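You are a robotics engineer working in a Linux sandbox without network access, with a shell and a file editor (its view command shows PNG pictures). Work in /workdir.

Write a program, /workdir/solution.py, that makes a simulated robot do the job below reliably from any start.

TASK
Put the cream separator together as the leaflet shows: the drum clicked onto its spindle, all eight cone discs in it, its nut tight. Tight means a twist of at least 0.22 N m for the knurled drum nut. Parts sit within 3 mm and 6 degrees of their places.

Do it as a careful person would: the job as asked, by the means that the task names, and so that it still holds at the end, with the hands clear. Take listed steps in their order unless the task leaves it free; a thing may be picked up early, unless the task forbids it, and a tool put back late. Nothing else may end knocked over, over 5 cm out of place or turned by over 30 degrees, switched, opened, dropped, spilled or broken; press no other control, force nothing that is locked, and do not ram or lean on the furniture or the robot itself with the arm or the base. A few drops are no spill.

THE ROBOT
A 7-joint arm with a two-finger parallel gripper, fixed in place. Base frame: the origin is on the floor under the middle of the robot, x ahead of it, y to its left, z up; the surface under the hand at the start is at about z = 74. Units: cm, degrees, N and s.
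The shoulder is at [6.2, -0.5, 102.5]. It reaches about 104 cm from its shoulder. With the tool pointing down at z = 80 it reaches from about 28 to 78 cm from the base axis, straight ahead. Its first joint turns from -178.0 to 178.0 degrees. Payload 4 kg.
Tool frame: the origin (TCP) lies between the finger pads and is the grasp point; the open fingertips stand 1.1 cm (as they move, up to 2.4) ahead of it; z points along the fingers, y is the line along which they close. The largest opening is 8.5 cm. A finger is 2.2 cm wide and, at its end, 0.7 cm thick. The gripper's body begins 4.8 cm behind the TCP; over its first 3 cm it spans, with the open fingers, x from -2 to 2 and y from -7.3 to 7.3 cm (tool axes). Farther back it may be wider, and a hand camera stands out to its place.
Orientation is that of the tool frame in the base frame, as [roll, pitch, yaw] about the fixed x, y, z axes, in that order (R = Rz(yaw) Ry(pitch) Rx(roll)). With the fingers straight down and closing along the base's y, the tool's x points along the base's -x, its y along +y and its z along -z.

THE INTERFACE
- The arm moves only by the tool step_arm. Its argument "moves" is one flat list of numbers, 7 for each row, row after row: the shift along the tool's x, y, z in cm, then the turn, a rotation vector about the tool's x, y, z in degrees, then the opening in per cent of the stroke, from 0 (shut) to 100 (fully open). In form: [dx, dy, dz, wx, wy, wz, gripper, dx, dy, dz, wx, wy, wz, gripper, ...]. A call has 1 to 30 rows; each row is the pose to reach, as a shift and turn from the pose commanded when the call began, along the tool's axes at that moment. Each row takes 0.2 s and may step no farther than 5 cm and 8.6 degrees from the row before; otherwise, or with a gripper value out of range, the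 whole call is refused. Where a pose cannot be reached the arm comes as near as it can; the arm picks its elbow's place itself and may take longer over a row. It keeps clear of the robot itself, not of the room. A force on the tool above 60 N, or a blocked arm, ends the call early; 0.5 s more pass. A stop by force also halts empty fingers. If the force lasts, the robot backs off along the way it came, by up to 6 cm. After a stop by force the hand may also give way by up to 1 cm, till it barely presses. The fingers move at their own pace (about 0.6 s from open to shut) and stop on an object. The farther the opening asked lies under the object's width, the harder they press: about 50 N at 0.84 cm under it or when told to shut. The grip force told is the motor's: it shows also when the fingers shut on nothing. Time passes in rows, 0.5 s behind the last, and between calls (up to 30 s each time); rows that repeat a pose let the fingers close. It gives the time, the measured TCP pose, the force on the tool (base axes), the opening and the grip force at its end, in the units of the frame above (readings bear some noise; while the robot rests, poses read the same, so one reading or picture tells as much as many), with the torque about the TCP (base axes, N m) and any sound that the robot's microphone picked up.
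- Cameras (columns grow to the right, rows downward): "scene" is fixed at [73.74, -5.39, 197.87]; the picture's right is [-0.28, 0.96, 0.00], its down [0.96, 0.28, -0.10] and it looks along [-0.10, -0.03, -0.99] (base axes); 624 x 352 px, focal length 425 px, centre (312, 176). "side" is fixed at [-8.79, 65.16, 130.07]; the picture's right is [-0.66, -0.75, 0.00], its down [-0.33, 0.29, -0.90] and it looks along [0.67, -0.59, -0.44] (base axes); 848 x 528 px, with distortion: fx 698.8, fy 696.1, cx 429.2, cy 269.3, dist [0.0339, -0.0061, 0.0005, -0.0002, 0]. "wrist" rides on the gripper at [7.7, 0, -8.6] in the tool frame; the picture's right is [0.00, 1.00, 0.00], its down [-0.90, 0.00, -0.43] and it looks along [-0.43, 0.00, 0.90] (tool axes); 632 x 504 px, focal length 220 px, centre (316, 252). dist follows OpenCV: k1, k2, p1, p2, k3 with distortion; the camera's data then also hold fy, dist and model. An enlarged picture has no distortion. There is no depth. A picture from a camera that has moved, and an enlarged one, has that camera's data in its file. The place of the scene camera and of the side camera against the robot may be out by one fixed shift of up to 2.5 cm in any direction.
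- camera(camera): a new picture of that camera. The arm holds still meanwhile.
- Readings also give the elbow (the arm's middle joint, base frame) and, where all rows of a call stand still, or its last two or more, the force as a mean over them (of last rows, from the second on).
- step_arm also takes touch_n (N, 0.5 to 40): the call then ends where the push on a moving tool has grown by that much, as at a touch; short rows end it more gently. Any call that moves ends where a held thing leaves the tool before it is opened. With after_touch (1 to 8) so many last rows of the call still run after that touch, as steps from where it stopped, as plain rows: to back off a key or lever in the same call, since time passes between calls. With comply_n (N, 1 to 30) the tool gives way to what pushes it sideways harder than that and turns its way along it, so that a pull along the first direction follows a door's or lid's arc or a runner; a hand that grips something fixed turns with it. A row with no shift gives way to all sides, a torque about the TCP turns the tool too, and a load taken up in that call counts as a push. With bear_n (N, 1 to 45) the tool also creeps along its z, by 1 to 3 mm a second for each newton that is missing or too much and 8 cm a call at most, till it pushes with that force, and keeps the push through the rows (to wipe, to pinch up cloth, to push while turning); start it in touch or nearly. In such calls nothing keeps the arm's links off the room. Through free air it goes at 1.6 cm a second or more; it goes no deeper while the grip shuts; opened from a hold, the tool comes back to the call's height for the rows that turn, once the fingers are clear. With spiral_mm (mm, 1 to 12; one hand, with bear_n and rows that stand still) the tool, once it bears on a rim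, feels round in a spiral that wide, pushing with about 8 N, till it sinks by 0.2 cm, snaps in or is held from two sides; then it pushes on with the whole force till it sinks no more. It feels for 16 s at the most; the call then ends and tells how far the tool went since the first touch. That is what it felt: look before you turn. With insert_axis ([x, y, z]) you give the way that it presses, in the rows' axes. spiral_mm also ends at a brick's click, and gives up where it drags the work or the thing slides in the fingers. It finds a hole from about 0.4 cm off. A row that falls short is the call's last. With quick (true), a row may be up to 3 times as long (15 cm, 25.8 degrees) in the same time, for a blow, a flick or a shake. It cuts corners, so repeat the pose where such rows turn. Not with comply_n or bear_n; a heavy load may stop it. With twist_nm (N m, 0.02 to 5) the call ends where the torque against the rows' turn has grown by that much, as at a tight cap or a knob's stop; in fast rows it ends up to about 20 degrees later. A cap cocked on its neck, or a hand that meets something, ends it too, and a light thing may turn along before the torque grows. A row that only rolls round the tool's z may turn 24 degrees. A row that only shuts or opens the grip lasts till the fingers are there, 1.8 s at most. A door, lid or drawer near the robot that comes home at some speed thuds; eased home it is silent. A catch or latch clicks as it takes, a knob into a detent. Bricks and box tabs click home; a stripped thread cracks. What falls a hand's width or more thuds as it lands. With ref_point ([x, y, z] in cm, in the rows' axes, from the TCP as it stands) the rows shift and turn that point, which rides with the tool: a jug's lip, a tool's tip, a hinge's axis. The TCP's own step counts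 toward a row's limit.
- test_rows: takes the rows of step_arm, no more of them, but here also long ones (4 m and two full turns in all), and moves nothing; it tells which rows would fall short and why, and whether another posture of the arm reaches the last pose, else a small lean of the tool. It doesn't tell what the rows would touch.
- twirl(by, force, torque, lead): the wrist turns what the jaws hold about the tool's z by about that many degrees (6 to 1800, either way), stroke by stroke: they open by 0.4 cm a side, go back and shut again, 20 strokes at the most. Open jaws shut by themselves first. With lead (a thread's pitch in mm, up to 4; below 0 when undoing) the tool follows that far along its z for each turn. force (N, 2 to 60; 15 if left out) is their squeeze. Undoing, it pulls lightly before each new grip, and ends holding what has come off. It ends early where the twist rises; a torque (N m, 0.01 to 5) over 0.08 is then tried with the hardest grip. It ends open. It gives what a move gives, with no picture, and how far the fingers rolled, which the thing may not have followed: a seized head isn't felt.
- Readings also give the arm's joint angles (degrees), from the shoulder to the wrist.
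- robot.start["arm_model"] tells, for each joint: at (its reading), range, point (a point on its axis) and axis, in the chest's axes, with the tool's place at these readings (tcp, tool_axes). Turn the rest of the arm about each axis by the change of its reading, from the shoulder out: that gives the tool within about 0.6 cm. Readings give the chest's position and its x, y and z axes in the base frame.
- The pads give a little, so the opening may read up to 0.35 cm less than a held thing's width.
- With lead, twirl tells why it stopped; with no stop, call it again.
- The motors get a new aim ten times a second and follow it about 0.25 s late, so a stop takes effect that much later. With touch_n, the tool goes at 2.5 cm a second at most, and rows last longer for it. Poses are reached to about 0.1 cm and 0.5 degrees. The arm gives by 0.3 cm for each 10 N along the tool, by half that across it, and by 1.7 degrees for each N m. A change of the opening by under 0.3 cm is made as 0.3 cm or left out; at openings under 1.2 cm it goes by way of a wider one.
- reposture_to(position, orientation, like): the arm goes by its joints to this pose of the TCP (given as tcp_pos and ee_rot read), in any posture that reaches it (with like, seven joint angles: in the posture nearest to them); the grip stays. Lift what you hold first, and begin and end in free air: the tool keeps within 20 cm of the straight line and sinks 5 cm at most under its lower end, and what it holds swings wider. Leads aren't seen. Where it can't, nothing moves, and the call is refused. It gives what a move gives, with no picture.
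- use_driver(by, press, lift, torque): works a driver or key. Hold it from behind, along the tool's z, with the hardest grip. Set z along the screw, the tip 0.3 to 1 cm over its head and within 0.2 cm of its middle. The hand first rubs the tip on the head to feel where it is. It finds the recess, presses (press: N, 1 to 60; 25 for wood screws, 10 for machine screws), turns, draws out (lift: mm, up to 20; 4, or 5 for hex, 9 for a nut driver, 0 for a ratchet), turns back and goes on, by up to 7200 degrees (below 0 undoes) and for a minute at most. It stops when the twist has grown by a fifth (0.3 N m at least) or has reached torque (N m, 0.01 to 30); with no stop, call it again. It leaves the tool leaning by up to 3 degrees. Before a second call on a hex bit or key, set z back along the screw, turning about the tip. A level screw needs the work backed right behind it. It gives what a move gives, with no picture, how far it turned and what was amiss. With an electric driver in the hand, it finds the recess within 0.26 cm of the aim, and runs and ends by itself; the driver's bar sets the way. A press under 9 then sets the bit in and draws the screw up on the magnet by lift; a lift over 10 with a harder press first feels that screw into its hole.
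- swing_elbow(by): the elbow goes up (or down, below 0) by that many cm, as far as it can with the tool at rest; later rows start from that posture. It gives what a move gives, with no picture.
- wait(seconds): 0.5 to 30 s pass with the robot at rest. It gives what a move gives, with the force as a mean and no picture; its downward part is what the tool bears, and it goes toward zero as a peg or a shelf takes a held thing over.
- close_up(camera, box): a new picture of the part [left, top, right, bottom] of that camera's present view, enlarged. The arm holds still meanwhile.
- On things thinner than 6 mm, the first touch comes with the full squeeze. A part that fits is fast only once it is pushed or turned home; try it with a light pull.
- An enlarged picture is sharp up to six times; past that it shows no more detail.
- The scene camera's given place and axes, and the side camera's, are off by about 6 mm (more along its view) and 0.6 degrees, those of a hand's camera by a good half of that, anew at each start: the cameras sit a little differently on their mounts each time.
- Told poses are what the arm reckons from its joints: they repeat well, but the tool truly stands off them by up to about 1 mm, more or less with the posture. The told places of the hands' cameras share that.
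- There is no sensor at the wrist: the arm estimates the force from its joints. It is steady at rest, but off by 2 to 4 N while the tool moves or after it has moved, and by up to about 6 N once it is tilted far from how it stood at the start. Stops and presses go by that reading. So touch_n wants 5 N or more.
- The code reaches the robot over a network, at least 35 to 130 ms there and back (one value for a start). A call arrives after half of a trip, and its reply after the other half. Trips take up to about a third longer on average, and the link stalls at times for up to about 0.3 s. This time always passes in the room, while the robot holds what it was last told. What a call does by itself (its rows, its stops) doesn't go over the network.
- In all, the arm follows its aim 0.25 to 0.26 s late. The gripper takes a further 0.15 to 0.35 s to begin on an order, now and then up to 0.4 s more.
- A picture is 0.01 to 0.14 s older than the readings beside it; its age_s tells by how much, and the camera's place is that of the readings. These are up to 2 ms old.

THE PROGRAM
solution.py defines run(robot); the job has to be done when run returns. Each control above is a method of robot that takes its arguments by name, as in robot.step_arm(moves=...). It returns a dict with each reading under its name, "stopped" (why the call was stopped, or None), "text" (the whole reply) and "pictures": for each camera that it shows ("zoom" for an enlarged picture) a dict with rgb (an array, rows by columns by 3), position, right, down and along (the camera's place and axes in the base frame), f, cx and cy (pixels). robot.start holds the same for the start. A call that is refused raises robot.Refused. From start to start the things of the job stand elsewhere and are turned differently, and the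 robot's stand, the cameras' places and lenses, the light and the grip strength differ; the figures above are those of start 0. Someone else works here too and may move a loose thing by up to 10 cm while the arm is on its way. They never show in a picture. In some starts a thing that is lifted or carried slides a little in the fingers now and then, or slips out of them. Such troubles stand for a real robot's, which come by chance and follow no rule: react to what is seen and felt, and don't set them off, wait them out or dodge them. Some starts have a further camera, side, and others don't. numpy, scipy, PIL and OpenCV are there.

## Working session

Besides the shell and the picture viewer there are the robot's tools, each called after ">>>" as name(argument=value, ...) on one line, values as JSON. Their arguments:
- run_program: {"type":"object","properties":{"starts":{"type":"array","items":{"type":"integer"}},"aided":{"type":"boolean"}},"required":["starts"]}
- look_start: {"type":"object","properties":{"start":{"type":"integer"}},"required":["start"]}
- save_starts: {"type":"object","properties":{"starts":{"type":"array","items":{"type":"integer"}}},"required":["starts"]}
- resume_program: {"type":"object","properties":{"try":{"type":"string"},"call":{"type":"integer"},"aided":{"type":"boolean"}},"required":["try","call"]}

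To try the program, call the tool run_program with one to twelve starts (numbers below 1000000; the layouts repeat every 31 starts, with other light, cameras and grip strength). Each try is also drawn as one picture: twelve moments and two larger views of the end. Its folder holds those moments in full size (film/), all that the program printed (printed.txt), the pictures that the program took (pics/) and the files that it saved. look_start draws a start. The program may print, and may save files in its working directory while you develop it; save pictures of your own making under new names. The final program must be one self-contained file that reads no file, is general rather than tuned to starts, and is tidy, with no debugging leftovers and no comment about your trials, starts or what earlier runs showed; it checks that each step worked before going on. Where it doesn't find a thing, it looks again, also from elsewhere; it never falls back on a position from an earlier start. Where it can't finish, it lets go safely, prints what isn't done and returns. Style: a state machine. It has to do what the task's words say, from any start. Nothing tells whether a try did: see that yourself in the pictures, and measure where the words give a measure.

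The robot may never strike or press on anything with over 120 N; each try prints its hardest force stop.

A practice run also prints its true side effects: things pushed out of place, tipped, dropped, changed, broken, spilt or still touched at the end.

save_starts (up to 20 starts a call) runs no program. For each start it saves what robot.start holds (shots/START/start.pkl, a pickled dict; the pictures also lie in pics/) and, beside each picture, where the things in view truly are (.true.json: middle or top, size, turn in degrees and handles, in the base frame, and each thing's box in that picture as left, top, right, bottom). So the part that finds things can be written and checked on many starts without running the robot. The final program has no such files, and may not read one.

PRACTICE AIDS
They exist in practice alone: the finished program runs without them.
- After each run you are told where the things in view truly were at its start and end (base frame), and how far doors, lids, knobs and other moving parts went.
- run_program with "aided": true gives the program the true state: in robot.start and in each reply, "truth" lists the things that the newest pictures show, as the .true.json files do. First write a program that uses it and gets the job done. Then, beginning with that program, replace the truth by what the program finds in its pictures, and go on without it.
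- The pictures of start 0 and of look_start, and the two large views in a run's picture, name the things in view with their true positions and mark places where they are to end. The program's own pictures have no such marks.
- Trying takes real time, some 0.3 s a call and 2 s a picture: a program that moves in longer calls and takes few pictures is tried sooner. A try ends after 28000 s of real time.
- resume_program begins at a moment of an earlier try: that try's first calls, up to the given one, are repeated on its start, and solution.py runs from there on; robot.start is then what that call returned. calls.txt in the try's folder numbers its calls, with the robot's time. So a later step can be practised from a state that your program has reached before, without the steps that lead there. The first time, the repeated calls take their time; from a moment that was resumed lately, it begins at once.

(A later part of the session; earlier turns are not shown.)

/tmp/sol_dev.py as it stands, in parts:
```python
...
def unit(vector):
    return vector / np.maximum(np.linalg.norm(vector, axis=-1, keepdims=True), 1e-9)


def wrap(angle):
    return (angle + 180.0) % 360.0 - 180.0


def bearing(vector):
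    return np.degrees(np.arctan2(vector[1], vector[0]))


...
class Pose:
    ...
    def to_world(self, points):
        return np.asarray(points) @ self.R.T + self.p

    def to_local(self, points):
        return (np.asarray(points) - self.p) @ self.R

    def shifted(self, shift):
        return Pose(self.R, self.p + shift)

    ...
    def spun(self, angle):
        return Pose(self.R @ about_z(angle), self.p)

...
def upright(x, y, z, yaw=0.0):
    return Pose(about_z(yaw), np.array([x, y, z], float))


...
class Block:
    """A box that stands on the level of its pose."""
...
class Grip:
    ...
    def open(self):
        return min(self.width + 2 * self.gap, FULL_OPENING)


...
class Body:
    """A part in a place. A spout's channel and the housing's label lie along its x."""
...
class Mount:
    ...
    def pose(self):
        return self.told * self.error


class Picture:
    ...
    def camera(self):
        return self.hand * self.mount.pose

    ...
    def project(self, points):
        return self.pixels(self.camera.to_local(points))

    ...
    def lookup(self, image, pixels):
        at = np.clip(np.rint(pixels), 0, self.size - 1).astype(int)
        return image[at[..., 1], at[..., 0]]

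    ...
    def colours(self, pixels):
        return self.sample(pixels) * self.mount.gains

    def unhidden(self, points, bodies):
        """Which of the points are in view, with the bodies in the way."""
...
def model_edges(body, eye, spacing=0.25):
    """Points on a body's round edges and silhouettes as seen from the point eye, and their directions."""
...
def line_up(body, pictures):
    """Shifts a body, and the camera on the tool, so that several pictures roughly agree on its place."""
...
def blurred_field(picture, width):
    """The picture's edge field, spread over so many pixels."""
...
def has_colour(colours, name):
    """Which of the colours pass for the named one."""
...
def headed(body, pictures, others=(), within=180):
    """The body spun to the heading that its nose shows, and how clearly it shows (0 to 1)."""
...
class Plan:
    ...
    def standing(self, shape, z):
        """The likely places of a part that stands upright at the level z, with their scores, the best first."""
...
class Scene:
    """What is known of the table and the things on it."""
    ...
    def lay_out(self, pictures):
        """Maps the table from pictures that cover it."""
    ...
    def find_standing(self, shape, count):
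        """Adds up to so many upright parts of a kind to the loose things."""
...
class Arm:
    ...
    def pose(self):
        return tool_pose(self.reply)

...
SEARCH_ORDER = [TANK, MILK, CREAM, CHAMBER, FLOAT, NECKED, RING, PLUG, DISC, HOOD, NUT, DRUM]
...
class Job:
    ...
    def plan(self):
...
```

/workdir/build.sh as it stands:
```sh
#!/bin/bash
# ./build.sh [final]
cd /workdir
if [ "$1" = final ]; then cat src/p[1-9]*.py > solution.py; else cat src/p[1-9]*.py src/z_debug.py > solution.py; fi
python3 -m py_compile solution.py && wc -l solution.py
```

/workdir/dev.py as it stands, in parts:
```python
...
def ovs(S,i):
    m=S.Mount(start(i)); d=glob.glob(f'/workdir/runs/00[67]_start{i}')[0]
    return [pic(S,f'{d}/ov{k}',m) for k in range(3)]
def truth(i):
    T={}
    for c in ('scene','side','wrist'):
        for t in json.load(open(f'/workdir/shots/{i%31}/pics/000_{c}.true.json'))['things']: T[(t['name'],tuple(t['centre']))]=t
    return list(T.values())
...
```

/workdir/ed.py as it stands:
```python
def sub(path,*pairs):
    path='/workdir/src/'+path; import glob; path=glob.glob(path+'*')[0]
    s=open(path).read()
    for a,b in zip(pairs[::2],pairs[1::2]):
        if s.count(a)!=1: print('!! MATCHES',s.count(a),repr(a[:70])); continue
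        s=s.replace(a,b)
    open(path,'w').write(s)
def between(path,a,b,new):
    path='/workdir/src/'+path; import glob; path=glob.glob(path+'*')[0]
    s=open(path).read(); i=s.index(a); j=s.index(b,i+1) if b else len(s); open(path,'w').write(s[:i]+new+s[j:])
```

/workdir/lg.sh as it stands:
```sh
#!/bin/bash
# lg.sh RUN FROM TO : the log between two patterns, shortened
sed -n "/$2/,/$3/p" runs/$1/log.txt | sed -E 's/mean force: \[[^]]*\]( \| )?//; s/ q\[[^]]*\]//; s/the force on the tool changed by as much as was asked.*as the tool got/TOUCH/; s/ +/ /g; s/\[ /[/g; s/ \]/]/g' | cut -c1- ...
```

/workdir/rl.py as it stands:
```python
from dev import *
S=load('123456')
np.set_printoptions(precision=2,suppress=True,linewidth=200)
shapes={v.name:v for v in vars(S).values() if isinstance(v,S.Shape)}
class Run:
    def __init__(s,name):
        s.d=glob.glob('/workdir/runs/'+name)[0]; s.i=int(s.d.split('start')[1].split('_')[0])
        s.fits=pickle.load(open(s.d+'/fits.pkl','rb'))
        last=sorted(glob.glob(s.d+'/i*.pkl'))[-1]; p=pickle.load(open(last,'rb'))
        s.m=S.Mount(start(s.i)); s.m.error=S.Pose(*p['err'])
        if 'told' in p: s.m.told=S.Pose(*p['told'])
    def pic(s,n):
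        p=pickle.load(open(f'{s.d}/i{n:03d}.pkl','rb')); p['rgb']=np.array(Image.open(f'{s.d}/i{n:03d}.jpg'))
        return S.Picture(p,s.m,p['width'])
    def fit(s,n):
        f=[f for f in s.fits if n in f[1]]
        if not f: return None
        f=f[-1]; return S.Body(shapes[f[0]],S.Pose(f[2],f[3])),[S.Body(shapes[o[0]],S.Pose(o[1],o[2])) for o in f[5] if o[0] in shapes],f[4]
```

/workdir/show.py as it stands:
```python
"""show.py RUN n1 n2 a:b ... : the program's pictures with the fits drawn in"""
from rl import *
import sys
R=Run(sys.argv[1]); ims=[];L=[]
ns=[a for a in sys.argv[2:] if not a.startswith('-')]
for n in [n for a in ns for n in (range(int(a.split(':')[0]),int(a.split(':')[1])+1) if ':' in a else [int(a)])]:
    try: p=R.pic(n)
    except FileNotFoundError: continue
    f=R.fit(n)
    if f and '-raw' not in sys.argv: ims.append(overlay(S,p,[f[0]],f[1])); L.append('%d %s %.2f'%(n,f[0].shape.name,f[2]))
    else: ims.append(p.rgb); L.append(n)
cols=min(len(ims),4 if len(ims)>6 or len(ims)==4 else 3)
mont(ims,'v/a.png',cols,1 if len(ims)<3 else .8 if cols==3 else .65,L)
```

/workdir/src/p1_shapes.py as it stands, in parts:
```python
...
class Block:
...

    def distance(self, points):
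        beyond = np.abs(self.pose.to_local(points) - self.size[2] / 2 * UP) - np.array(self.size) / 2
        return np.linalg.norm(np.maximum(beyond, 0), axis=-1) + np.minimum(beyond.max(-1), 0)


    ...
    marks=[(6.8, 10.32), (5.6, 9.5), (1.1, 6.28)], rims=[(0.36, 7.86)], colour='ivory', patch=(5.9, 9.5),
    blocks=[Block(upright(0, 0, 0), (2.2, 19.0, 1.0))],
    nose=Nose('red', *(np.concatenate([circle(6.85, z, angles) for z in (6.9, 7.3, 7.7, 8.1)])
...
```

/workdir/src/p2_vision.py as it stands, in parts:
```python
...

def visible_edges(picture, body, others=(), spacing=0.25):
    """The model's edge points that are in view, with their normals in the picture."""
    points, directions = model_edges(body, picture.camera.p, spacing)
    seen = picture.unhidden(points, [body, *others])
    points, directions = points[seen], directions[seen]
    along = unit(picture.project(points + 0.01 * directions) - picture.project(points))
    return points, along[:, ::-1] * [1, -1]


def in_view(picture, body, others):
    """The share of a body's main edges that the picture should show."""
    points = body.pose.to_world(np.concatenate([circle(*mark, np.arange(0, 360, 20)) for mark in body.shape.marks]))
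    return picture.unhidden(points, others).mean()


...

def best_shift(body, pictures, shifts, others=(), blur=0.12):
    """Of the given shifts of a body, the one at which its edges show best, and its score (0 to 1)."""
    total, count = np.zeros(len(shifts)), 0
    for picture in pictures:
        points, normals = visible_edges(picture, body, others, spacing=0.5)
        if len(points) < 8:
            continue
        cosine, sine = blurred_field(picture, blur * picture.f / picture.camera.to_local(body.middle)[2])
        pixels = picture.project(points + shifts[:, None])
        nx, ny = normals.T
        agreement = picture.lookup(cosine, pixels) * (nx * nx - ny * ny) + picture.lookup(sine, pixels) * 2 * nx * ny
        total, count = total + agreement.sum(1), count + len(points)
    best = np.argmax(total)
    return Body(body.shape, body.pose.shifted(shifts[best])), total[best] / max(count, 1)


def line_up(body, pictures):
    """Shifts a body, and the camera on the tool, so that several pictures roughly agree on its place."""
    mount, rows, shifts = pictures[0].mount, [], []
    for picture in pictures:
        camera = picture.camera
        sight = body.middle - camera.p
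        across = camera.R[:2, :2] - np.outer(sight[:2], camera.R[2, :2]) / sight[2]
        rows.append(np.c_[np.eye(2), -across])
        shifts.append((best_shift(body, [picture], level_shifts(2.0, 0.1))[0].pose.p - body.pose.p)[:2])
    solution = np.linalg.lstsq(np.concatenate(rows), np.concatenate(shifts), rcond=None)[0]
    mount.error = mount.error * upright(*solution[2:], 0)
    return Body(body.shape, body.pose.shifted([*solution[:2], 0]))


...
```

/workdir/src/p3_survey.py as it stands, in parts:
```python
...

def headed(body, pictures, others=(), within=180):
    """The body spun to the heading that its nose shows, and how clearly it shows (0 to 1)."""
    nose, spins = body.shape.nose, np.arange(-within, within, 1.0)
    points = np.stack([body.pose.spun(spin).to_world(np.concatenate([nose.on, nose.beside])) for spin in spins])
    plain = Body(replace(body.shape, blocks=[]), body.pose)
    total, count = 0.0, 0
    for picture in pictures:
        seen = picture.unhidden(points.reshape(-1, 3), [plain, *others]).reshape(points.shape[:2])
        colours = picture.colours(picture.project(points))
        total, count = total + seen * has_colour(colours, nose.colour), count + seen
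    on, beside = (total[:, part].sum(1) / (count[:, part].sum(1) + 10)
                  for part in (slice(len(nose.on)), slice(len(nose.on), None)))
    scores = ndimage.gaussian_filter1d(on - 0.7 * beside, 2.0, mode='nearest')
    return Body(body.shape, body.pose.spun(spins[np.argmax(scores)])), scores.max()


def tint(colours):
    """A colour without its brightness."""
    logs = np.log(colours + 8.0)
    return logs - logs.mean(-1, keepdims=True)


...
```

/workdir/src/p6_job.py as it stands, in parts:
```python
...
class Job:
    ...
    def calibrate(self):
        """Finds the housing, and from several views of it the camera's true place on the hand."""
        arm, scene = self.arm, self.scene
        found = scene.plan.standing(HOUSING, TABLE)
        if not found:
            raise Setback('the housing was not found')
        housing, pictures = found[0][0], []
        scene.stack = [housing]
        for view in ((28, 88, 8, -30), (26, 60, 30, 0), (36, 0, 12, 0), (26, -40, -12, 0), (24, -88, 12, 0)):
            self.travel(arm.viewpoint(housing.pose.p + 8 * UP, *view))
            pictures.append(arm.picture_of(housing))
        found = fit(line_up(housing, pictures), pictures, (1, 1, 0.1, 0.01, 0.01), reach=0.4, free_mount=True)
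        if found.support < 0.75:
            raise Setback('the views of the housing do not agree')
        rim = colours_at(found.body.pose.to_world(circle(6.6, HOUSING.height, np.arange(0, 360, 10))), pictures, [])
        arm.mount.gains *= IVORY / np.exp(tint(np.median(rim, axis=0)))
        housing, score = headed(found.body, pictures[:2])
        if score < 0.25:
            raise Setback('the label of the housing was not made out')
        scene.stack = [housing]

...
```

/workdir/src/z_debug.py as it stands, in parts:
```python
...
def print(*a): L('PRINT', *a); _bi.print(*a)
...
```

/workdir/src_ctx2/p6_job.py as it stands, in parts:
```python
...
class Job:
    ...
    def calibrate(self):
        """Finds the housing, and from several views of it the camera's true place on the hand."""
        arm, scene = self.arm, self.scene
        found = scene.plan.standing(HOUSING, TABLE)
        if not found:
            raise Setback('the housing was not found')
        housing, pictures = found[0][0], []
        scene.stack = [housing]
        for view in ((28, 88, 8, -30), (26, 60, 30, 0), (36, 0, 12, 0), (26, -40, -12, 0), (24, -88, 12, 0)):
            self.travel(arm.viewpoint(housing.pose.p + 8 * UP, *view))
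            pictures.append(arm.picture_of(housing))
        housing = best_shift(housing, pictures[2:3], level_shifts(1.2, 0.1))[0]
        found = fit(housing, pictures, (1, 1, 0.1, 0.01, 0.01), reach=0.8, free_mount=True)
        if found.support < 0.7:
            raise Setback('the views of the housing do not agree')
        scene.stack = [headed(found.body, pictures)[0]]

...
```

View /workdir/v/a.png

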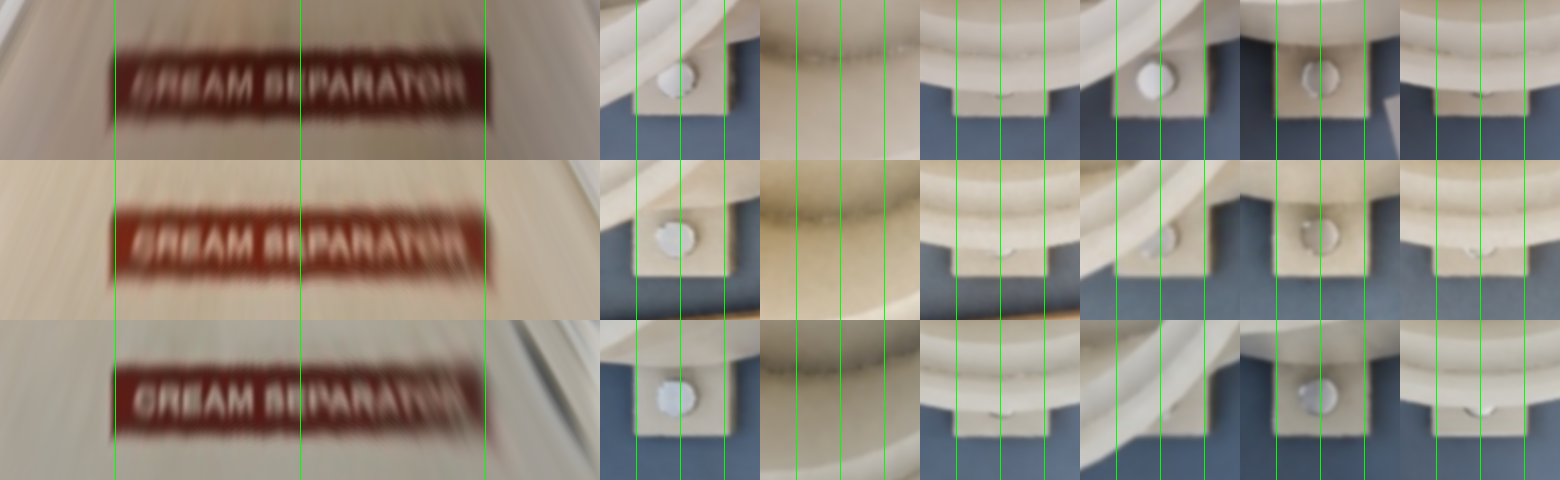

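```bash
cd /workdir && cat > e1.py <<'EOF'
from ed import *
sub('p1',"blocks=[Block(upright(0, 0, 0), (2.2, 19.0, 1.0))],","blocks=[Block(upright(0, 0, 0, 90), (18.8, 2.3, 0.6))],",
'''    def distance(self, points):
        beyond = np.abs(self.pose''','''    def long_edges(self):
        """Points on the two upper edges that run along its x."""
        return self.pose.to_world(np.array(list(itertools.product(np.linspace(-0.48, 0.48, 60), (-0.5, 0.5), [1]))) * self.size)

    def distance(self, points):
        beyond = np.abs(self.pose''')
between('p2',"def visible_edges(","def in_view",'''def visible(picture, points, directions, bodies):
    """The edge points that the bodies leave in view, with their normals in the picture."""
    seen = picture.unhidden(points, bodies)
    along = unit(picture.project(points + 0.01 * directions) - picture.project(points))
    return points[seen], along[seen, ::-1] * [1, -1]


def visible_edges(picture, body, others=(), spacing=0.25):
    return visible(picture, *model_edges(body, picture.camera.p, spacing), [body, *others])


''')
between('p2',"def best_shift(","def line_up",'''def agreement(picture, points, normals, blur):
    """For each row of points, the sum of how well the picture shows edges there, give or take so many cm."""
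    depth = picture.camera.to_local(points.reshape(-1, 3).mean(0))[2]
    cosine, sine = blurred_field(picture, blur * picture.f / max(depth, 5.0))
    pixels, (nx, ny) = picture.project(points), normals.T
    return (picture.lookup(cosine, pixels) * (nx * nx - ny * ny) + picture.lookup(sine, pixels) * 2 * nx * ny).sum(1)


def best_shift(body, pictures, shifts, others=(), blur=0.12):
    """Of the given shifts of a body, the one at which its edges show best, and its score (0 to 1)."""
    total, count = np.zeros(len(shifts)), 0
    for picture in pictures:
        points, normals = visible_edges(picture, body, others, spacing=0.5)
        if len(points) >= 8:
            total, count = total + agreement(picture, points + shifts[:, None], normals, blur), count + len(points)
    best = np.argmax(total)
    return Body(body.shape, body.pose.shifted(shifts[best])), total[best] / max(count, 1)


def best_spin(body, pictures, others=(), reach=6.0):
    """The body, spun a little so that the edges of what sticks out of it show best."""
    block, spins = body.shape.blocks[0], np.arange(-reach, reach + 0.1, 0.25)
    edges, total = body.pose.to_world(block.long_edges()), -1e-3 * np.abs(spins)
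    for picture in pictures:
        points, normals = visible(picture, edges, body.pose.R @ block.pose.R[:, 0], [body, *others])
        if len(points) >= 8:
            local = body.pose.to_local(points)
            total += agreement(picture, np.stack([body.pose.spun(spin).to_world(local) for spin in spins]), normals, 0.12)
    return Body(body.shape, body.pose.spun(spins[np.argmax(total)]))


''')
sub('p3',"def headed(body, pictures, others=(), within=180):","def headed(body, pictures, others=()):",
"np.arange(-within, within, 1.0)","np.arange(-180, 180, 1.0)","mode='nearest')","mode='wrap')",
"    return Body(body.shape, body.pose.spun(spins[np.argmax(scores)])), scores.max()","    return best_spin(Body(body.shape, body.pose.spun(spins[np.argmax(scores)])), pictures, others), scores.max()")
sub('p6',"headed(found.body, pictures[:2])","headed(found.body, pictures)","(28, 88, 8, -30)","(28, 88, 10, -36)")
EOF
python3 e1.py; cat > t11.py <<'EOF'
from rl import *
for name in ('012_start14','012_start8','012_start2'):
    R=Run(name); R.m.error=S.Pose(np.eye(3),np.zeros(3)); ps=[R.pic(n) for n in range(5,10)]; ov=[R.pic(n) for n in range(1,5)]
    sc=S.Scene(); sc.lay_out(ov); H=sc.plan.standing(S.HOUSING,74)[0][0]
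    f=S.fit(S.line_up(H,ps),ps,(1,1,.1,.01,.01),reach=.4,free_mount=True)
    b,s=S.headed(f.body,ps); print(name,S.bearing(b.pose.R[:,0]),round(s,2))
    sc.stack=[b]; sc.lay_out(ov)
    for sh in S.SEARCH_ORDER[:3]: sc.find_standing(sh,1)
    print([round(S.bearing(b.pose.R[:,0]),1) for b in sc.loose[1:]],[S.wrap(t['turn']-90) if 'turn' in t else t for t in truth(R.i) if 'spout' in t['name']])
R=Run('012_start8')
for n in (94,101):
    b=R.fit(n)[0]; b,s=S.headed(b,[R.pic(n),R.pic(n+1)]); print(S.bearing(b.pose.R[:,0]),s)
EOF
python3 t11.py | cut -c1-600
```

```text
012_start14 -179.99999999995165 0.72
[np.float64(-35.8), np.float64(85.2)] [{'name': 'milk spout', 'centre': [71.5, 3.1, 78.2], 'size': [13.5, 17.4, 8.4], 'yaw': 54.0, 'tilt': 0, 'foot_top_z': [74.0, 82.4], 'box': [206, 363, 244, 392]}, {'name': 'cream spout', 'centre': [72.1, -21.1, 75.8], 'size': [13.5, 17.4, 3.6], 'yaw': 175.0, 'tilt': 0, 'foot_top_z': [74.0, 77.6], 'box': [108, 340, 160, 373]}]
012_start8 -179.99999999999284 0.61
[np.float64(-69.8), np.float64(135.8)] [{'name': 'milk spout', 'centre': [77.0, -3.8, 78.2], 'size': [13.5, 17.4, 8.4], 'yaw': 23.0, 'tilt': 0, 'foot_top_z': [74.0, 82.4], 'box': [238, 288, 300, 346]}, {'name': 'cream spout', 'centre': [68.6, -26.9, 75.8], 'size': [13.5, 17.4, 3.6], 'yaw': -134.0, 'tilt': 0, 'foot_top_z': [74.0, 77.6], 'box': [138, 259, 199, 314]}]
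012_start2 163.7500000000178 0.39
[np.float64(-179.5), np.float64(-10.8)] [{'name': 'milk spout', 'centre': [68.3, -20.5, 78.2], 'size': [13.5, 17.4, 8.4], 'yaw': -89.0, 'tilt': 0, 'foot_top_z': [74.0, 82.4], 'box': [119, 279, 199, 356]}, {'name': 'cream spout', 'centre': [80.9, -37.4, 75.8], 'size': [13.5, 17.4, 3.6], 'yaw': 80.0, 'tilt': 0, 'foot_top_z': [74.0, 77.6], 'box': [79, 314, 142, 364]}]
-67.00000337432536 0.6535298470188322
-65.25168487322246 0.0
```

```bash
cd /workdir && cat > e1.py <<'EOF'
from ed import *
sub('p1',"np.linspace(-0.48, 0.48, 60)","np.arange(-0.48, 0.5, 0.25 / self.size[0])")
between('p2',"def visible(picture","def in_view",'''def edge_normals(picture, points, directions):
    along = unit(picture.project(points + 0.01 * directions) - picture.project(points))
    return along[..., ::-1] * [1, -1]


def visible_edges(picture, body, others=(), spacing=0.25):
    """The model's edge points that are in view, with their normals in the picture."""
    points, directions = model_edges(body, picture.camera.p, spacing)
    seen = picture.unhidden(points, [body, *others])
    return points[seen], edge_normals(picture, points, directions)[seen]


''')
between('p2',"def agreement(","def line_up",'''def agreement(picture, points, normals, blur):
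    """How well the picture shows edges with these normals at the points, give or take so many cm."""
    depth = picture.camera.to_local(points.reshape(-1, 3).mean(0))[2]
    cosine, sine = blurred_field(picture, blur * picture.f / max(depth, 5.0))
    pixels, nx, ny = picture.project(points), normals[..., 0], normals[..., 1]
    return picture.lookup(cosine, pixels) * (nx * nx - ny * ny) + picture.lookup(sine, pixels) * 2 * nx * ny


def best_shift(body, pictures, shifts, others=(), blur=0.12):
    """Of the given shifts of a body, the one at which its edges show best, and its score (0 to 1)."""
    total, count = np.zeros(len(shifts)), 0
    for picture in pictures:
        points, normals = visible_edges(picture, body, others, spacing=0.5)
        if len(points) >= 8:
            total += agreement(picture, points + shifts[:, None], normals, blur).sum(1)
            count += len(points)
    best = np.argmax(total)
    return Body(body.shape, body.pose.shifted(shifts[best])), total[best] / max(count, 1)


''')
between('p3',"def headed(","def tint",'''def headed(body, pictures, others=()):
    """The body spun to the heading that its nose's colour and its block's edges show, and how clearly (0 to 1)."""
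    nose, block = body.shape.nose, body.shape.blocks[0]
    poses = [body.pose.spun(spin) for spin in np.arange(0, 360, 0.75)]
    bodies = [Body(replace(body.shape, blocks=[]), body.pose), *others]
    directions = np.stack([(pose * block.pose).R[:, 0] for pose in poses])[:, None]

    def share(local, measure):
        points, total, count = np.stack([pose.to_world(local) for pose in poses]), 0.0, 10
        for picture in pictures:
            seen = picture.unhidden(points.reshape(-1, 3), bodies).reshape(points.shape[:2])
            total, count = total + (seen * measure(picture, points)).sum(1), count + seen.sum(1)
        return total / count

    def coloured(picture, points):
        return has_colour(picture.colours(picture.project(points)), nose.colour)

    def edged(picture, points):
        return agreement(picture, points, edge_normals(picture, points, directions), 0.1)

    scores = (share(nose.on, coloured) - 0.7 * share(nose.beside, coloured) + 2 * share(block.long_edges(), edged)) / 3
    scores = ndimage.gaussian_filter1d(scores, 1.0, mode='wrap')
    return Body(body.shape, poses[np.argmax(scores)]), scores.max()


''')
EOF
python3 e1.py; cat > t11.py <<'EOF'
from rl import *
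import scipy.ndimage as nd
g=nd.gaussian_filter1d; last={}
def gf(*a,**k): last['s']=g(*a,**k); return last['s']
nd.gaussian_filter1d=gf
def second():
    s=last['s']; k=s.argmax(); d=np.abs((np.arange(len(s))-k+240)%480-240); return '%.2f/%.2f'%(s.max(),s[d>25].max())
for name in ('012_start14','012_start8','012_start2'):
    R=Run(name); R.m.error=S.Pose(np.eye(3),np.zeros(3)); ps=[R.pic(n) for n in range(5,10)]; ov=[R.pic(n) for n in range(1,5)]
    sc=S.Scene(); sc.lay_out(ov); H=sc.plan.standing(S.HOUSING,74)[0][0]
    f=S.fit(S.line_up(H,ps),ps,(1,1,.1,.01,.01),reach=.4,free_mount=True); t=time.time()
    b,s=S.headed(f.body,ps); print(name,'%.1f'%S.bearing(b.pose.R[:,0]),second(),round(time.time()-t,1))
for i in range(14):
    ps=ovs(S,i); sc=S.Scene(); sc.lay_out(ps); H=sc.plan.standing(S.HOUSING,74)[0][0]
    sc.stack=[S.fit(H,ps,(1,1,.1,.01,.01),reach=.8,free_mount=True).body]; sc.lay_out(ps); T={t['name']:t['yaw']-90 for t in truth(i)}
    for sh in (S.MILK,S.CREAM):
        sc.find_standing(sh,1); print('%.1f'%S.wrap(S.bearing(sc.loose[-1].pose.R[:,0])-T[sh.name]),second(),end=' | ')
R=Run('012_start8'); print()
for n in (94,101):
    b=R.fit(n)[0]; b,s=S.headed(b,[R.pic(n),R.pic(n+1)]); print(S.bearing(b.pose.R[:,0]),second())
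EOF
python3 t11.py | cut -c1-900
```

```text
012_start14 -180.0 0.51/0.24 3.6
012_start8 -180.0 0.48/0.29 6.1
012_start2 -180.0 0.40/0.27 6.4
-0.2 0.54/-0.05 | -1.0 0.63/-0.04 | 0.5 0.60/0.01 | -0.8 0.59/-0.01 | 0.5 0.63/0.04 | -0.5 0.58/-0.05 | -0.3 0.56/-0.02 | -0.3 0.66/-0.10 | 0.0 0.56/-0.05 | 0.5 0.69/-0.14 | -0.5 0.61/-0.05 | -0.2 0.63/-0.10 | 0.0 0.54/-0.05 | -0.0 0.65/-0.07 | 0.7 0.59/-0.04 | 0.3 0.63/-0.08 | -2.0 0.57/-0.02 | -1.0 0.74/-0.10 | 1.5 0.57/-0.04 | 0.0 0.62/-0.07 | -0.3 0.60/0.07 | 1.0 0.65/-0.05 | 0.8 0.50/-0.04 | 1.0 0.71/-0.09 | 0.8 0.55/-0.00 | 0.0 0.68/-0.13 | 1.5 0.62/-0.02 | -0.2 0.59/-0.13 | 
-67.25000372486407 0.44/0.04
117.74837330265518 0.22/0.03
```

```bash
cd /workdir && ./build.sh
```

```text
1660 solution.py
```

>>> run_program(starts=[2,14,0])

```text
start 2: the program ran to its end; ended at 305 s after 88 calls; force stops 0; side effects: none; picture: runs/013_start2/film.png
truly, at the start (base frame, cm): rubber ring middle [64.5, 28.0, 76.0], turned -86.0 degrees; cone disc middle [46.7, 37.2, 77.1], turned -86.0 degrees; cone disc middle [47.4, 28.7, 77.1], turned -86.0 degrees; cone disc middle [48.0, 20.3, 77.1], turned -86.0 degrees; cone disc middle [48.7, 11.8, 77.1], turned -86.0 degrees; cone disc middle [55.2, 37.9, 77.1], turned -86.0 degrees; cone disc middle [55.8, 29.4, 77.1], turned -86.0 degrees; cone disc middle [56.5, 20.9, 77.1], turned -86.0 degrees; cone disc middle [57.1, 12.4, 77.1], turned -86.0 degrees; necked disc middle [63.7, 38.5, 77.8], turned -86.0 degrees; drum hood middle [51.5, -25.6, 78.4], turned -105.0 degrees; milk spout middle [68.3, -20.5, 78.2], turned -89.0 degrees; cream spout middle [80.9, -37.4, 75.8], turned 80.0 degrees; float chamber middle [53.2, -39.3, 75.9], turned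 -90.0 degrees; float middle [76.0, 17.4, 75.1], turned -18.0 degrees; milk tank middle [60.3, -56.6, 78.2], turned -95.0 degrees
truly, at the end (base frame, cm): rubber ring middle [64.5, 28.0, 76.0], turned -86.0 degrees; cone disc middle [46.7, 37.2, 77.1], turned -86.0 degrees; cone disc middle [47.4, 28.7, 77.1], turned -86.0 degrees; cone disc middle [48.0, 20.3, 77.1], turned -86.0 degrees; cone disc middle [48.7, 11.8, 77.1], turned -86.0 degrees; cone disc middle [55.2, 37.9, 77.1], turned -86.0 degrees; cone disc middle [55.8, 29.4, 77.1], turned -86.0 degrees; cone disc middle [56.5, 20.9, 77.1], turned -86.0 degrees; cone disc middle [57.1, 12.4, 77.1], turned -86.0 degrees; necked disc middle [63.7, 38.5, 77.8], turned -86.0 degrees; drum hood middle [51.5, -25.6, 78.4], turned -105.0 degrees; milk spout middle [68.3, -20.5, 78.2], turned -89.0 degrees; cream spout middle [80.9, -37.4, 75.8], turned 80.0 degrees; float chamber middle [53.2, -39.3, 75.9], turned -90.0 degrees; float middle [76.0, 17.4, 75.1], turned -18.0 degrees; milk tank middle [60.3, -56.6, 78.2], turned -95.0 degrees
choose: the drum base is not where it should be
choose: the drum base was not found
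choose: the drum base is not where it should be
choose: the drum base was not found
choose: the drum base is not where it should be
not done: drum base, rubber ring, cone disc, necked disc, drum hood, drum nut, milk spout, cream spout, float chamber, float, milk tank, plug

start 14: the program ran to its end; ended at 418 s after 177 calls; force stops 0; side effects: none; picture: runs/013_start14/film.png
truly, at the start (base frame, cm): rubber ring middle [64.9, 47.2, 76.0], turned -70.0 degrees; cone disc middle [45.3, 51.3, 77.1], turned -70.0 degrees; cone disc middle [48.2, 43.3, 77.1], turned -70.0 degrees; cone disc middle [51.1, 35.3, 77.1], turned -70.0 degrees; cone disc middle [54.0, 27.3, 77.1], turned -70.0 degrees; cone disc middle [53.3, 54.2, 77.1], turned -70.0 degrees; cone disc middle [56.2, 46.2, 77.1], turned -70.0 degrees; cone disc middle [59.1, 38.2, 77.1], turned -70.0 degrees; cone disc middle [62.0, 30.2, 77.1], turned -70.0 degrees; necked disc middle [61.3, 57.1, 77.8], turned -70.0 degrees; drum hood middle [44.1, -8.3, 78.4], turned 74.0 degrees; milk spout middle [71.5, 3.1, 78.2], turned 54.0 degrees; cream spout middle [72.1, -21.1, 75.8], turned 175.0 degrees; float chamber middle [52.0, -21.8, 75.9], turned -92.0 degrees; float middle [45.4, 16.9, 75.1], turned -119.0 degrees; milk tank middle [50.6, -44.6, 78.2], turned -111.0 degrees
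truly, at the end (base frame, cm): rubber ring middle [58.5, 12.2, 82.8], turned -176.0 degrees; cone disc middle [45.3, 51.3, 77.1], turned -70.0 degrees; cone disc middle [48.2, 43.3, 77.1], turned -70.0 degrees; cone disc middle [51.1, 35.3, 77.1], turned -70.0 degrees; cone disc middle [59.5, 7.9, 84.9], turned 69.0 degrees; cone disc middle [53.3, 54.2, 77.1], turned -70.0 degrees; cone disc middle [56.2, 46.2, 77.1], turned -70.0 degrees; cone disc middle [59.1, 38.2, 77.1], turned -70.0 degrees; cone disc middle [57.7, -6.1, 75.1], turned -85.0 degrees; necked disc middle [61.3, 57.1, 77.8], turned -70.0 degrees; drum hood middle [44.1, -8.3, 78.4], turned 74.0 degrees; milk spout middle [71.5, 3.1, 78.2], turned 54.0 degrees; cream spout middle [72.1, -21.1, 75.8], turned 175.0 degrees; float chamber middle [52.0, -21.8, 75.9], turned -92.0 degrees; float middle [45.4, 16.9, 75.1], turned -119.0 degrees; milk tank middle [50.6, -44.6, 78.2], turned -111.0 degrees
set: the arm was stopped: stopped in row 1: the held thing left the tool; the commanded pose is now the measured one
survey: the arm did not get to its place
survey: the arm did not get to its place
set: the cone disc catches on its way down
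plan: no hold was found for the cone disc
not done: cone disc, necked disc, drum hood, drum nut, milk spout, cream spout, float chamber, float, milk tank, plug

start 0: the program ran to its end; ended at 343 s after 101 calls; force stops 0; side effects: none; picture: runs/013_start0/film.png
truly, at the start (base frame, cm): rubber ring middle [62.4, 26.8, 76.0], turned -89.0 degrees; cone disc middle [45.2, 37.0, 77.1], turned -89.0 degrees; cone disc middle [45.4, 28.5, 77.1], turned -89.0 degrees; cone disc middle [45.6, 20.0, 77.1], turned -89.0 degrees; cone disc middle [45.8, 11.5, 77.1], turned -89.0 degrees; cone disc middle [53.7, 37.2, 77.1], turned -89.0 degrees; cone disc middle [53.9, 28.7, 77.1], turned -89.0 degrees; cone disc middle [54.1, 20.2, 77.1], turned -89.0 degrees; cone disc middle [54.3, 11.7, 77.1], turned -89.0 degrees; necked disc middle [62.2, 37.3, 77.8], turned -89.0 degrees; drum hood middle [46.8, -24.4, 78.4], turned 42.0 degrees; milk spout middle [77.0, -10.3, 78.2], turned 109.0 degrees; cream spout middle [72.8, -35.1, 75.8], turned -2.0 degrees; float chamber middle [51.1, -38.9, 75.9], turned -99.0 degrees; float middle [73.4, 21.2, 75.1], turned -116.0 degrees; milk tank middle [45.8, -57.0, 78.2], turned -92.0 degrees
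truly, at the end (base frame, cm): rubber ring middle [62.4, 26.8, 76.0], turned -89.0 degrees; cone disc middle [45.2, 37.0, 77.1], turned -89.0 degrees; cone disc middle [45.4, 28.5, 77.1], turned -89.0 degrees; cone disc middle [45.6, 20.0, 77.1], turned -89.0 degrees; cone disc middle [45.8, 11.5, 77.1], turned -89.0 degrees; cone disc middle [53.7, 37.2, 77.1], turned -89.0 degrees; cone disc middle [53.9, 28.7, 77.1], turned -89.0 degrees; cone disc middle [54.1, 20.2, 77.1], turned -89.0 degrees; cone disc middle [54.3, 11.7, 77.1], turned -89.0 degrees; necked disc middle [62.2, 37.3, 77.8], turned -89.0 degrees; drum hood middle [46.8, -24.4, 78.4], turned 42.0 degrees; milk spout middle [77.0, -10.3, 78.2], turned 109.0 degrees; cream spout middle [72.8, -35.1, 75.8], turned -2.0 degrees; float chamber middle [51.1, -38.9, 75.9], turned -99.0 degrees; float middle [73.4, 21.2, 75.1], turned -116.0 degrees; milk tank middle [45.8, -57.0, 78.2], turned -92.0 degrees
choose: the drum base is not where it should be
choose: the drum base is not where it should be
approach: the drum base is not where it should be
choose: the drum base is not where it should be
approach: the drum base is not where it should be
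not done: drum base, rubber ring, cone disc, necked disc, drum hood, drum nut, milk spout, cream spout, float chamber, float, milk tank, plug
```

```bash
cd /workdir && for r in 013_start2 013_start0; do grep -v "^  c[0-9]" runs/$r/log.txt | grep -E "fit drum|PRINT|colour|plan " | cut -c1-170 | head -14; done; ./lg.sh 013_start14 "^CHOOSE cone" "^PRINT set: the arm" | head -50; python3 show.py 013_start2 10:11; cp v/a.png v/b.png; python3 show.py 013_start0 10:11; python3 -c "
from PIL import Image; import numpy as np
Image.fromarray(np.vstack([np.array(Image.open(f'/workdir/v/{k}.png')) for k in 'ba'])).save('/workdir/v/a.png')"
```

```text
  fit drum base i[10, 11] sup 0.62 n550 p[ 53.57 -10.28   3.4 ] rel[-9.75 -7.51  3.35] moved[ 0.11  0.12 -0.74] tilt 105.3
  colour 0.00
PRINT choose: the drum base is not where it should be
  fit drum base i[12, 13, 14, 15, 16] sup 0.29 n489 p[ 67.24 -58.41  -0.11] rel[  3.92 -55.64  -0.15] moved[-0.05 -0.08 -0.11] tilt 1.3
  fit drum base i[12, 13, 14, 15, 16] sup 0.20 n275 p[ 70.22 -59.91  12.6 ] rel[  6.91 -57.14  12.55] moved[-0.06 -0.09 -0.  ] tilt 177.8
  fit drum base i[12, 13, 14, 15, 16] sup 0.15 n420 p[ 72.18 -57.39   3.94] rel[  8.87 -54.62   3.89] moved[-0.11  0.05 -0.15] tilt 105.9
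  fit drum base i[12, 13, 14, 15, 16] sup 0.25 n939 p[ 81.64 -33.42  -0.1 ] rel[ 18.33 -30.65  -0.14] moved[ 0.1  -0.09 -0.1 ] tilt 1.0
  fit drum base i[12, 13, 14, 15, 16] sup 0.26 n406 p[ 82.3  -30.99  12.52] rel[ 18.98 -28.22  12.47] moved[ 0.01 -0.16 -0.08] tilt 178.8
  fit drum base i[12, 13, 14, 15, 16] sup 0.34 n559 p[ 77.72 -35.88   3.7 ] rel[ 14.41 -33.11   3.65] moved[-0.06 -0.18 -0.39] tilt 105.3
  fit drum base i[12, 13, 14, 15, 16] sup 0.12 n647 p[ 86.93 -43.02  -0.08] rel[ 23.62 -40.25  -0.12] moved[ 0.05  0.06 -0.08] tilt 0.2
  fit drum base i[12, 13, 14, 15, 16] sup 0.25 n177 p[ 87.25 -40.29  12.46] rel[ 23.94 -37.52  12.42] moved[-0.13  0.04 -0.14] tilt 178.1
  fit drum base i[12, 13, 14, 15, 16] sup 0.28 n445 p[ 88.21 -33.82   4.27] rel[ 24.9  -31.05   4.23] moved[0.06 0.03 0.19] tilt 106.3
PRINT choose: the drum base was not found
  fit drum base i[17, 18, 19, 20, 21, 22] sup 0.14 n657 p[ 72.62 -63.09  -0.01] rel[  9.3  -60.32  -0.05] moved[-0.31 -0.26 -0.01] tilt 1.4
  fit drum base i[10, 11] sup 0.65 n546 p[ 59.03 -21.8    3.75] rel[  0.57 -18.89   3.75] moved[ 0.08 -0.04 -0.36] tilt 104.3
  colour 0.00
PRINT choose: the drum base is not where it should be
  fit drum base i[12, 13, 14, 15, 16] sup 0.34 n1407 p[ 57.71 -19.75  -0.03] rel[ -0.75 -16.85  -0.03] moved[-0.09  0.16 -0.03] tilt 2.7
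  fit drum base i[12, 13, 14, 15, 16] sup 0.28 n615 p[ 58.23 -14.56  12.75] rel[ -0.23 -11.65  12.75] moved[-0.07  0.1   0.15] tilt 178.0
  fit drum base i[12, 13, 14, 15, 16] sup 0.56 n1040 p[ 58.95 -21.7    4.13] rel[  0.49 -18.8    4.13] moved[-0.21 -0.05  0.04] tilt 105.7
  fit drum base i[12, 13, 14, 15, 16] sup 0.34 n1376 p[ 57.73 -19.86   0.  ] rel[ -0.73 -16.95  -0.  ] moved[0.14 0.31 0.  ] tilt 2.8
  fit drum base i[12, 13, 14, 15, 16] sup 0.27 n624 p[ 56.29 -15.62  12.4 ] rel[ -2.17 -12.71  12.4 ] moved[-0.04  0.05 -0.2 ] tilt 177.4
  fit drum base i[12, 13, 14, 15, 16] sup 0.57 n1040 p[ 58.95 -21.7    4.13] rel[  0.49 -18.79   4.13] moved[-0.25 -0.04  0.04] tilt 105.6
  fit drum base i[12, 13, 14, 15, 16] sup 0.28 n964 p[ 68.81 -34.21   0.14] rel[ 10.35 -31.31   0.14] moved[ 0.19 -0.06  0.14] tilt 1.1
  fit drum base i[12, 13, 14, 15, 16] sup 0.32 n460 p[ 68.57 -35.29  12.62] rel[ 10.1  -32.38  12.62] moved[-0.05  0.12  0.02] tilt 179.4
  fit drum base i[12, 13, 14, 15, 16] sup 0.27 n829 p[ 69.21 -33.47   4.42] rel[ 10.75 -30.56   4.42] moved[0.08 0.31 0.34] tilt 109.6
  fit drum base i[12, 13, 14, 15, 16] sup 0.36 n666 p[ 52.5  -54.75  -0.03] rel[ -5.96 -51.84  -0.03] moved[-0.3   0.12 -0.03] tilt 1.4
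  fit drum base i[12, 13, 14, 15, 16] sup 0.32 n296 p[ 50.42 -54.29  12.63] rel[ -8.04 -51.39  12.63] moved[-0.38 -0.18  0.03] tilt 179.5
CHOOSE cone disc (c67)
PLAN cone disc (c67)
 plan final=True side 240 lean -24 r0 | [58.49 12.2 83.18] side 105 drop 1.0000000000000002 rise 11.3 cost 1.6 2.5 cpu 2.8
APPROACH cone disc (c67)
 c68 t150 step_30 p[55.65 27.02 17.9] e[-0.05 0.02 -0.1] 0.2 F[1 -2 0] w6.66/0 
 c69 t151 step_4 p[54.34 27.98 17.99] e[0.04 -0.01 -0.01] 0.4 F[0 -2 -1] w6.66/0 
 near float i22 0.89
 near cone disc i22 0.74
 near cone disc i22 0.74
 near cone disc i22 0.71
 c71 t155 step_3 {'touch_n': 12} p[54.35 27.95 9.5] e[0.05 -0.04 -0.02] 0.4 F[0 -1 -2] w6.66/0 
 fit cone disc i[23] sup 0.99 n144 p[54.03 27.2 2.] rel[-4.46 15. 1.98] moved[0.03 0. 0.] tilt 0.1
 c73 t157 step_2 {'touch_n': 12} p[54.09 27.81 6.05] e[-0.05 0.01 0.02] 0.4 F[-1 -1 0] w6.66/0 
 fit cone disc i[23, 24] sup 0.99 n284 p[54.04 27.22 2.03] rel[-4.45 15.01 2.] moved[0.01 0.02 0.02] tilt 0.1
GRASP cone disc (c74)
 c75 t158 step_1 p[54.14 27.82 5.74] e[-0. 0.01 -0.01] 0.4 F[-1 -1 0] w6.66/0 
 c76 t160 step_6 {'touch_n': 9} p[54.11 27.78 3.51] e[-0.03 -0.03 -0.04] 0.3 F[-1 -2 -1] w6.66/0 
 c77 t161 step_1 p[54.15 27.79 3.54] e[0.01 -0.02 -0.01] 0.2 F[-1 -2 -1] w6.66/0 
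 c78 t162 step_2 p[54.15 27.8 3.55] e[0. -0. 0.] 0.2 F[-1 -2 -1] w5.47/22 
 c79 t164 step_6 p[54.14 27.89 9.6] e[-0. 0.08 0.05] 0.4 F[-1 -1 -1] w5.47/22 
 fit cone disc i[25] sup 1.00 n107 p[54.1 27.28 8.06] rel[-4.4 15.07 8.04] moved[0.06 -0.02 -0.02] tilt 0.8
 held [-0.05 0.02 -0.04] 0.5
CARRY cone disc (c80)
 c81 t171 step_30 p[57.48 14.77 21.59] e[0.03 0.01 -0.01] 0.4 F[-2 0 -1] w5.47/22 
 c82 t173 step_8 p[58.9 11.76 21.95] e[0.04 0.06 0.05] 0.2 F[-2 0 -2] w5.47/21 
SET cone disc (c82)
 fit cone disc i[26] sup 0.97 n111 p[58.61 12.28 20.43] rel[0.12 0.07 20.41] moved[0.08 0.01 -0.05] tilt 0.4
 c84 t174 step_1 p[58.93 11.75 21.21] e[0.05 0.07 -0.01] 0.2 F[-1 0 -2] w5.47/22 
 c85 t175 step_1 p[58.86 11.65 21.27] e[0. 0.01 0.05] 0.2 F[-2 0 -1] w5.47/22 
 c86 t177 step_19 {'touch_n': 7} p[58.82 11.73 17.8] e[-0.06 0.05 5.63] 0.2 F[-2 -2 -1] w5.47/22 stopped in row 10: TOUCH
 c87 t178 step_3 p[58.87 11.67 19.4] e[0.05 -0.06 0.1] 0.1 F[-1 0 -3] w5.47/21 
 fit cone disc i[27] sup 0.98 n111 p[58.62 12.15 17.9] rel[0.13 -0.06 17.87] moved[0.14 -0.04 -0.01] tilt 1.7
 c89 t179 step_1 p[58.85 11.67 19.42] e[0.02 -0.06 0.02] 0.3 F[-1 0 -1] w5.47/22 
 c90 t181 step_15 {'touch_n': 7} p[58.89 11.67 17.85] e[0.06 -0.06 5.69] 0.2 F[-3 0 0] w5.47/22 stopped in row 6: TOUCH
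STOP stopped in row 2: it sank and bears again, or is held from two sides; the commanded pose is now the measured one [0.29, -0.12, -0.03]
 c91 t190 step_2 {'bear_n': 8, 'spiral_mm': 4, 'insert_axis': [0.3681245526846779, 0.014604294292916348, 0.9296617816705772]} p[59.06 11.85 17.26] e[0.17 0.18 -0.59] 0.4 F[-2 0 -1] w5.06/7 the tool went since the first touch: [0.1
STOP stopped in row 1: the held thing left the tool; the commanded pose is now the measured one [0.27, -0.23, -0.17]
 c92 t191 step_3 p[59.1 11.87 17.58] e[0.04 0.02 -1.18] 0.1 F[-1 0 -1] w4.96/0 stopped in row 1: the held thing left the tool; the commanded pose is now the measured one
PRINT set: the arm was stopped: stopped in row 1: the held thing left the tool; the commanded pose is now the measured one
CHOOSE cone disc (c125)
PLAN cone disc (c125)
 plan final=True side 195 lean 24 r0 | [58.49 12.2 83.18] side 180 drop 1.0000000000000002 rise 11.3 cost 1.6 2.4 cpu 2.3
APPROACH cone disc (c125)
 c126 t283 step_20 p[61.81 29.97 17.97] e[0.1 0.12 -0.03] 0.5 F[-2 0 0] w6.59/0 
 near plug i32 0.71
 near cone disc i32 0.78
 near cone disc i32 0.72
 c128 t287 step_3 {'touch_n': 12} p[61.84 29.96 9.52] e[0.13 0.11 -0.] 0.3 F[-1 0 -1] w6.59/0 
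 fit cone disc i[33] sup 0.96 n144 p[62.04 30.19 1.92] rel[3.55 17.99 1.89] moved[-0.06 -0.01 -0.08] tilt 0.0
 c130 t289 step_2 {'touch_n': 12} p[61.55 29.98 5.94] e[0. 0.13 0.] 0.3 F[-1 0 0] w6.59/0 
```

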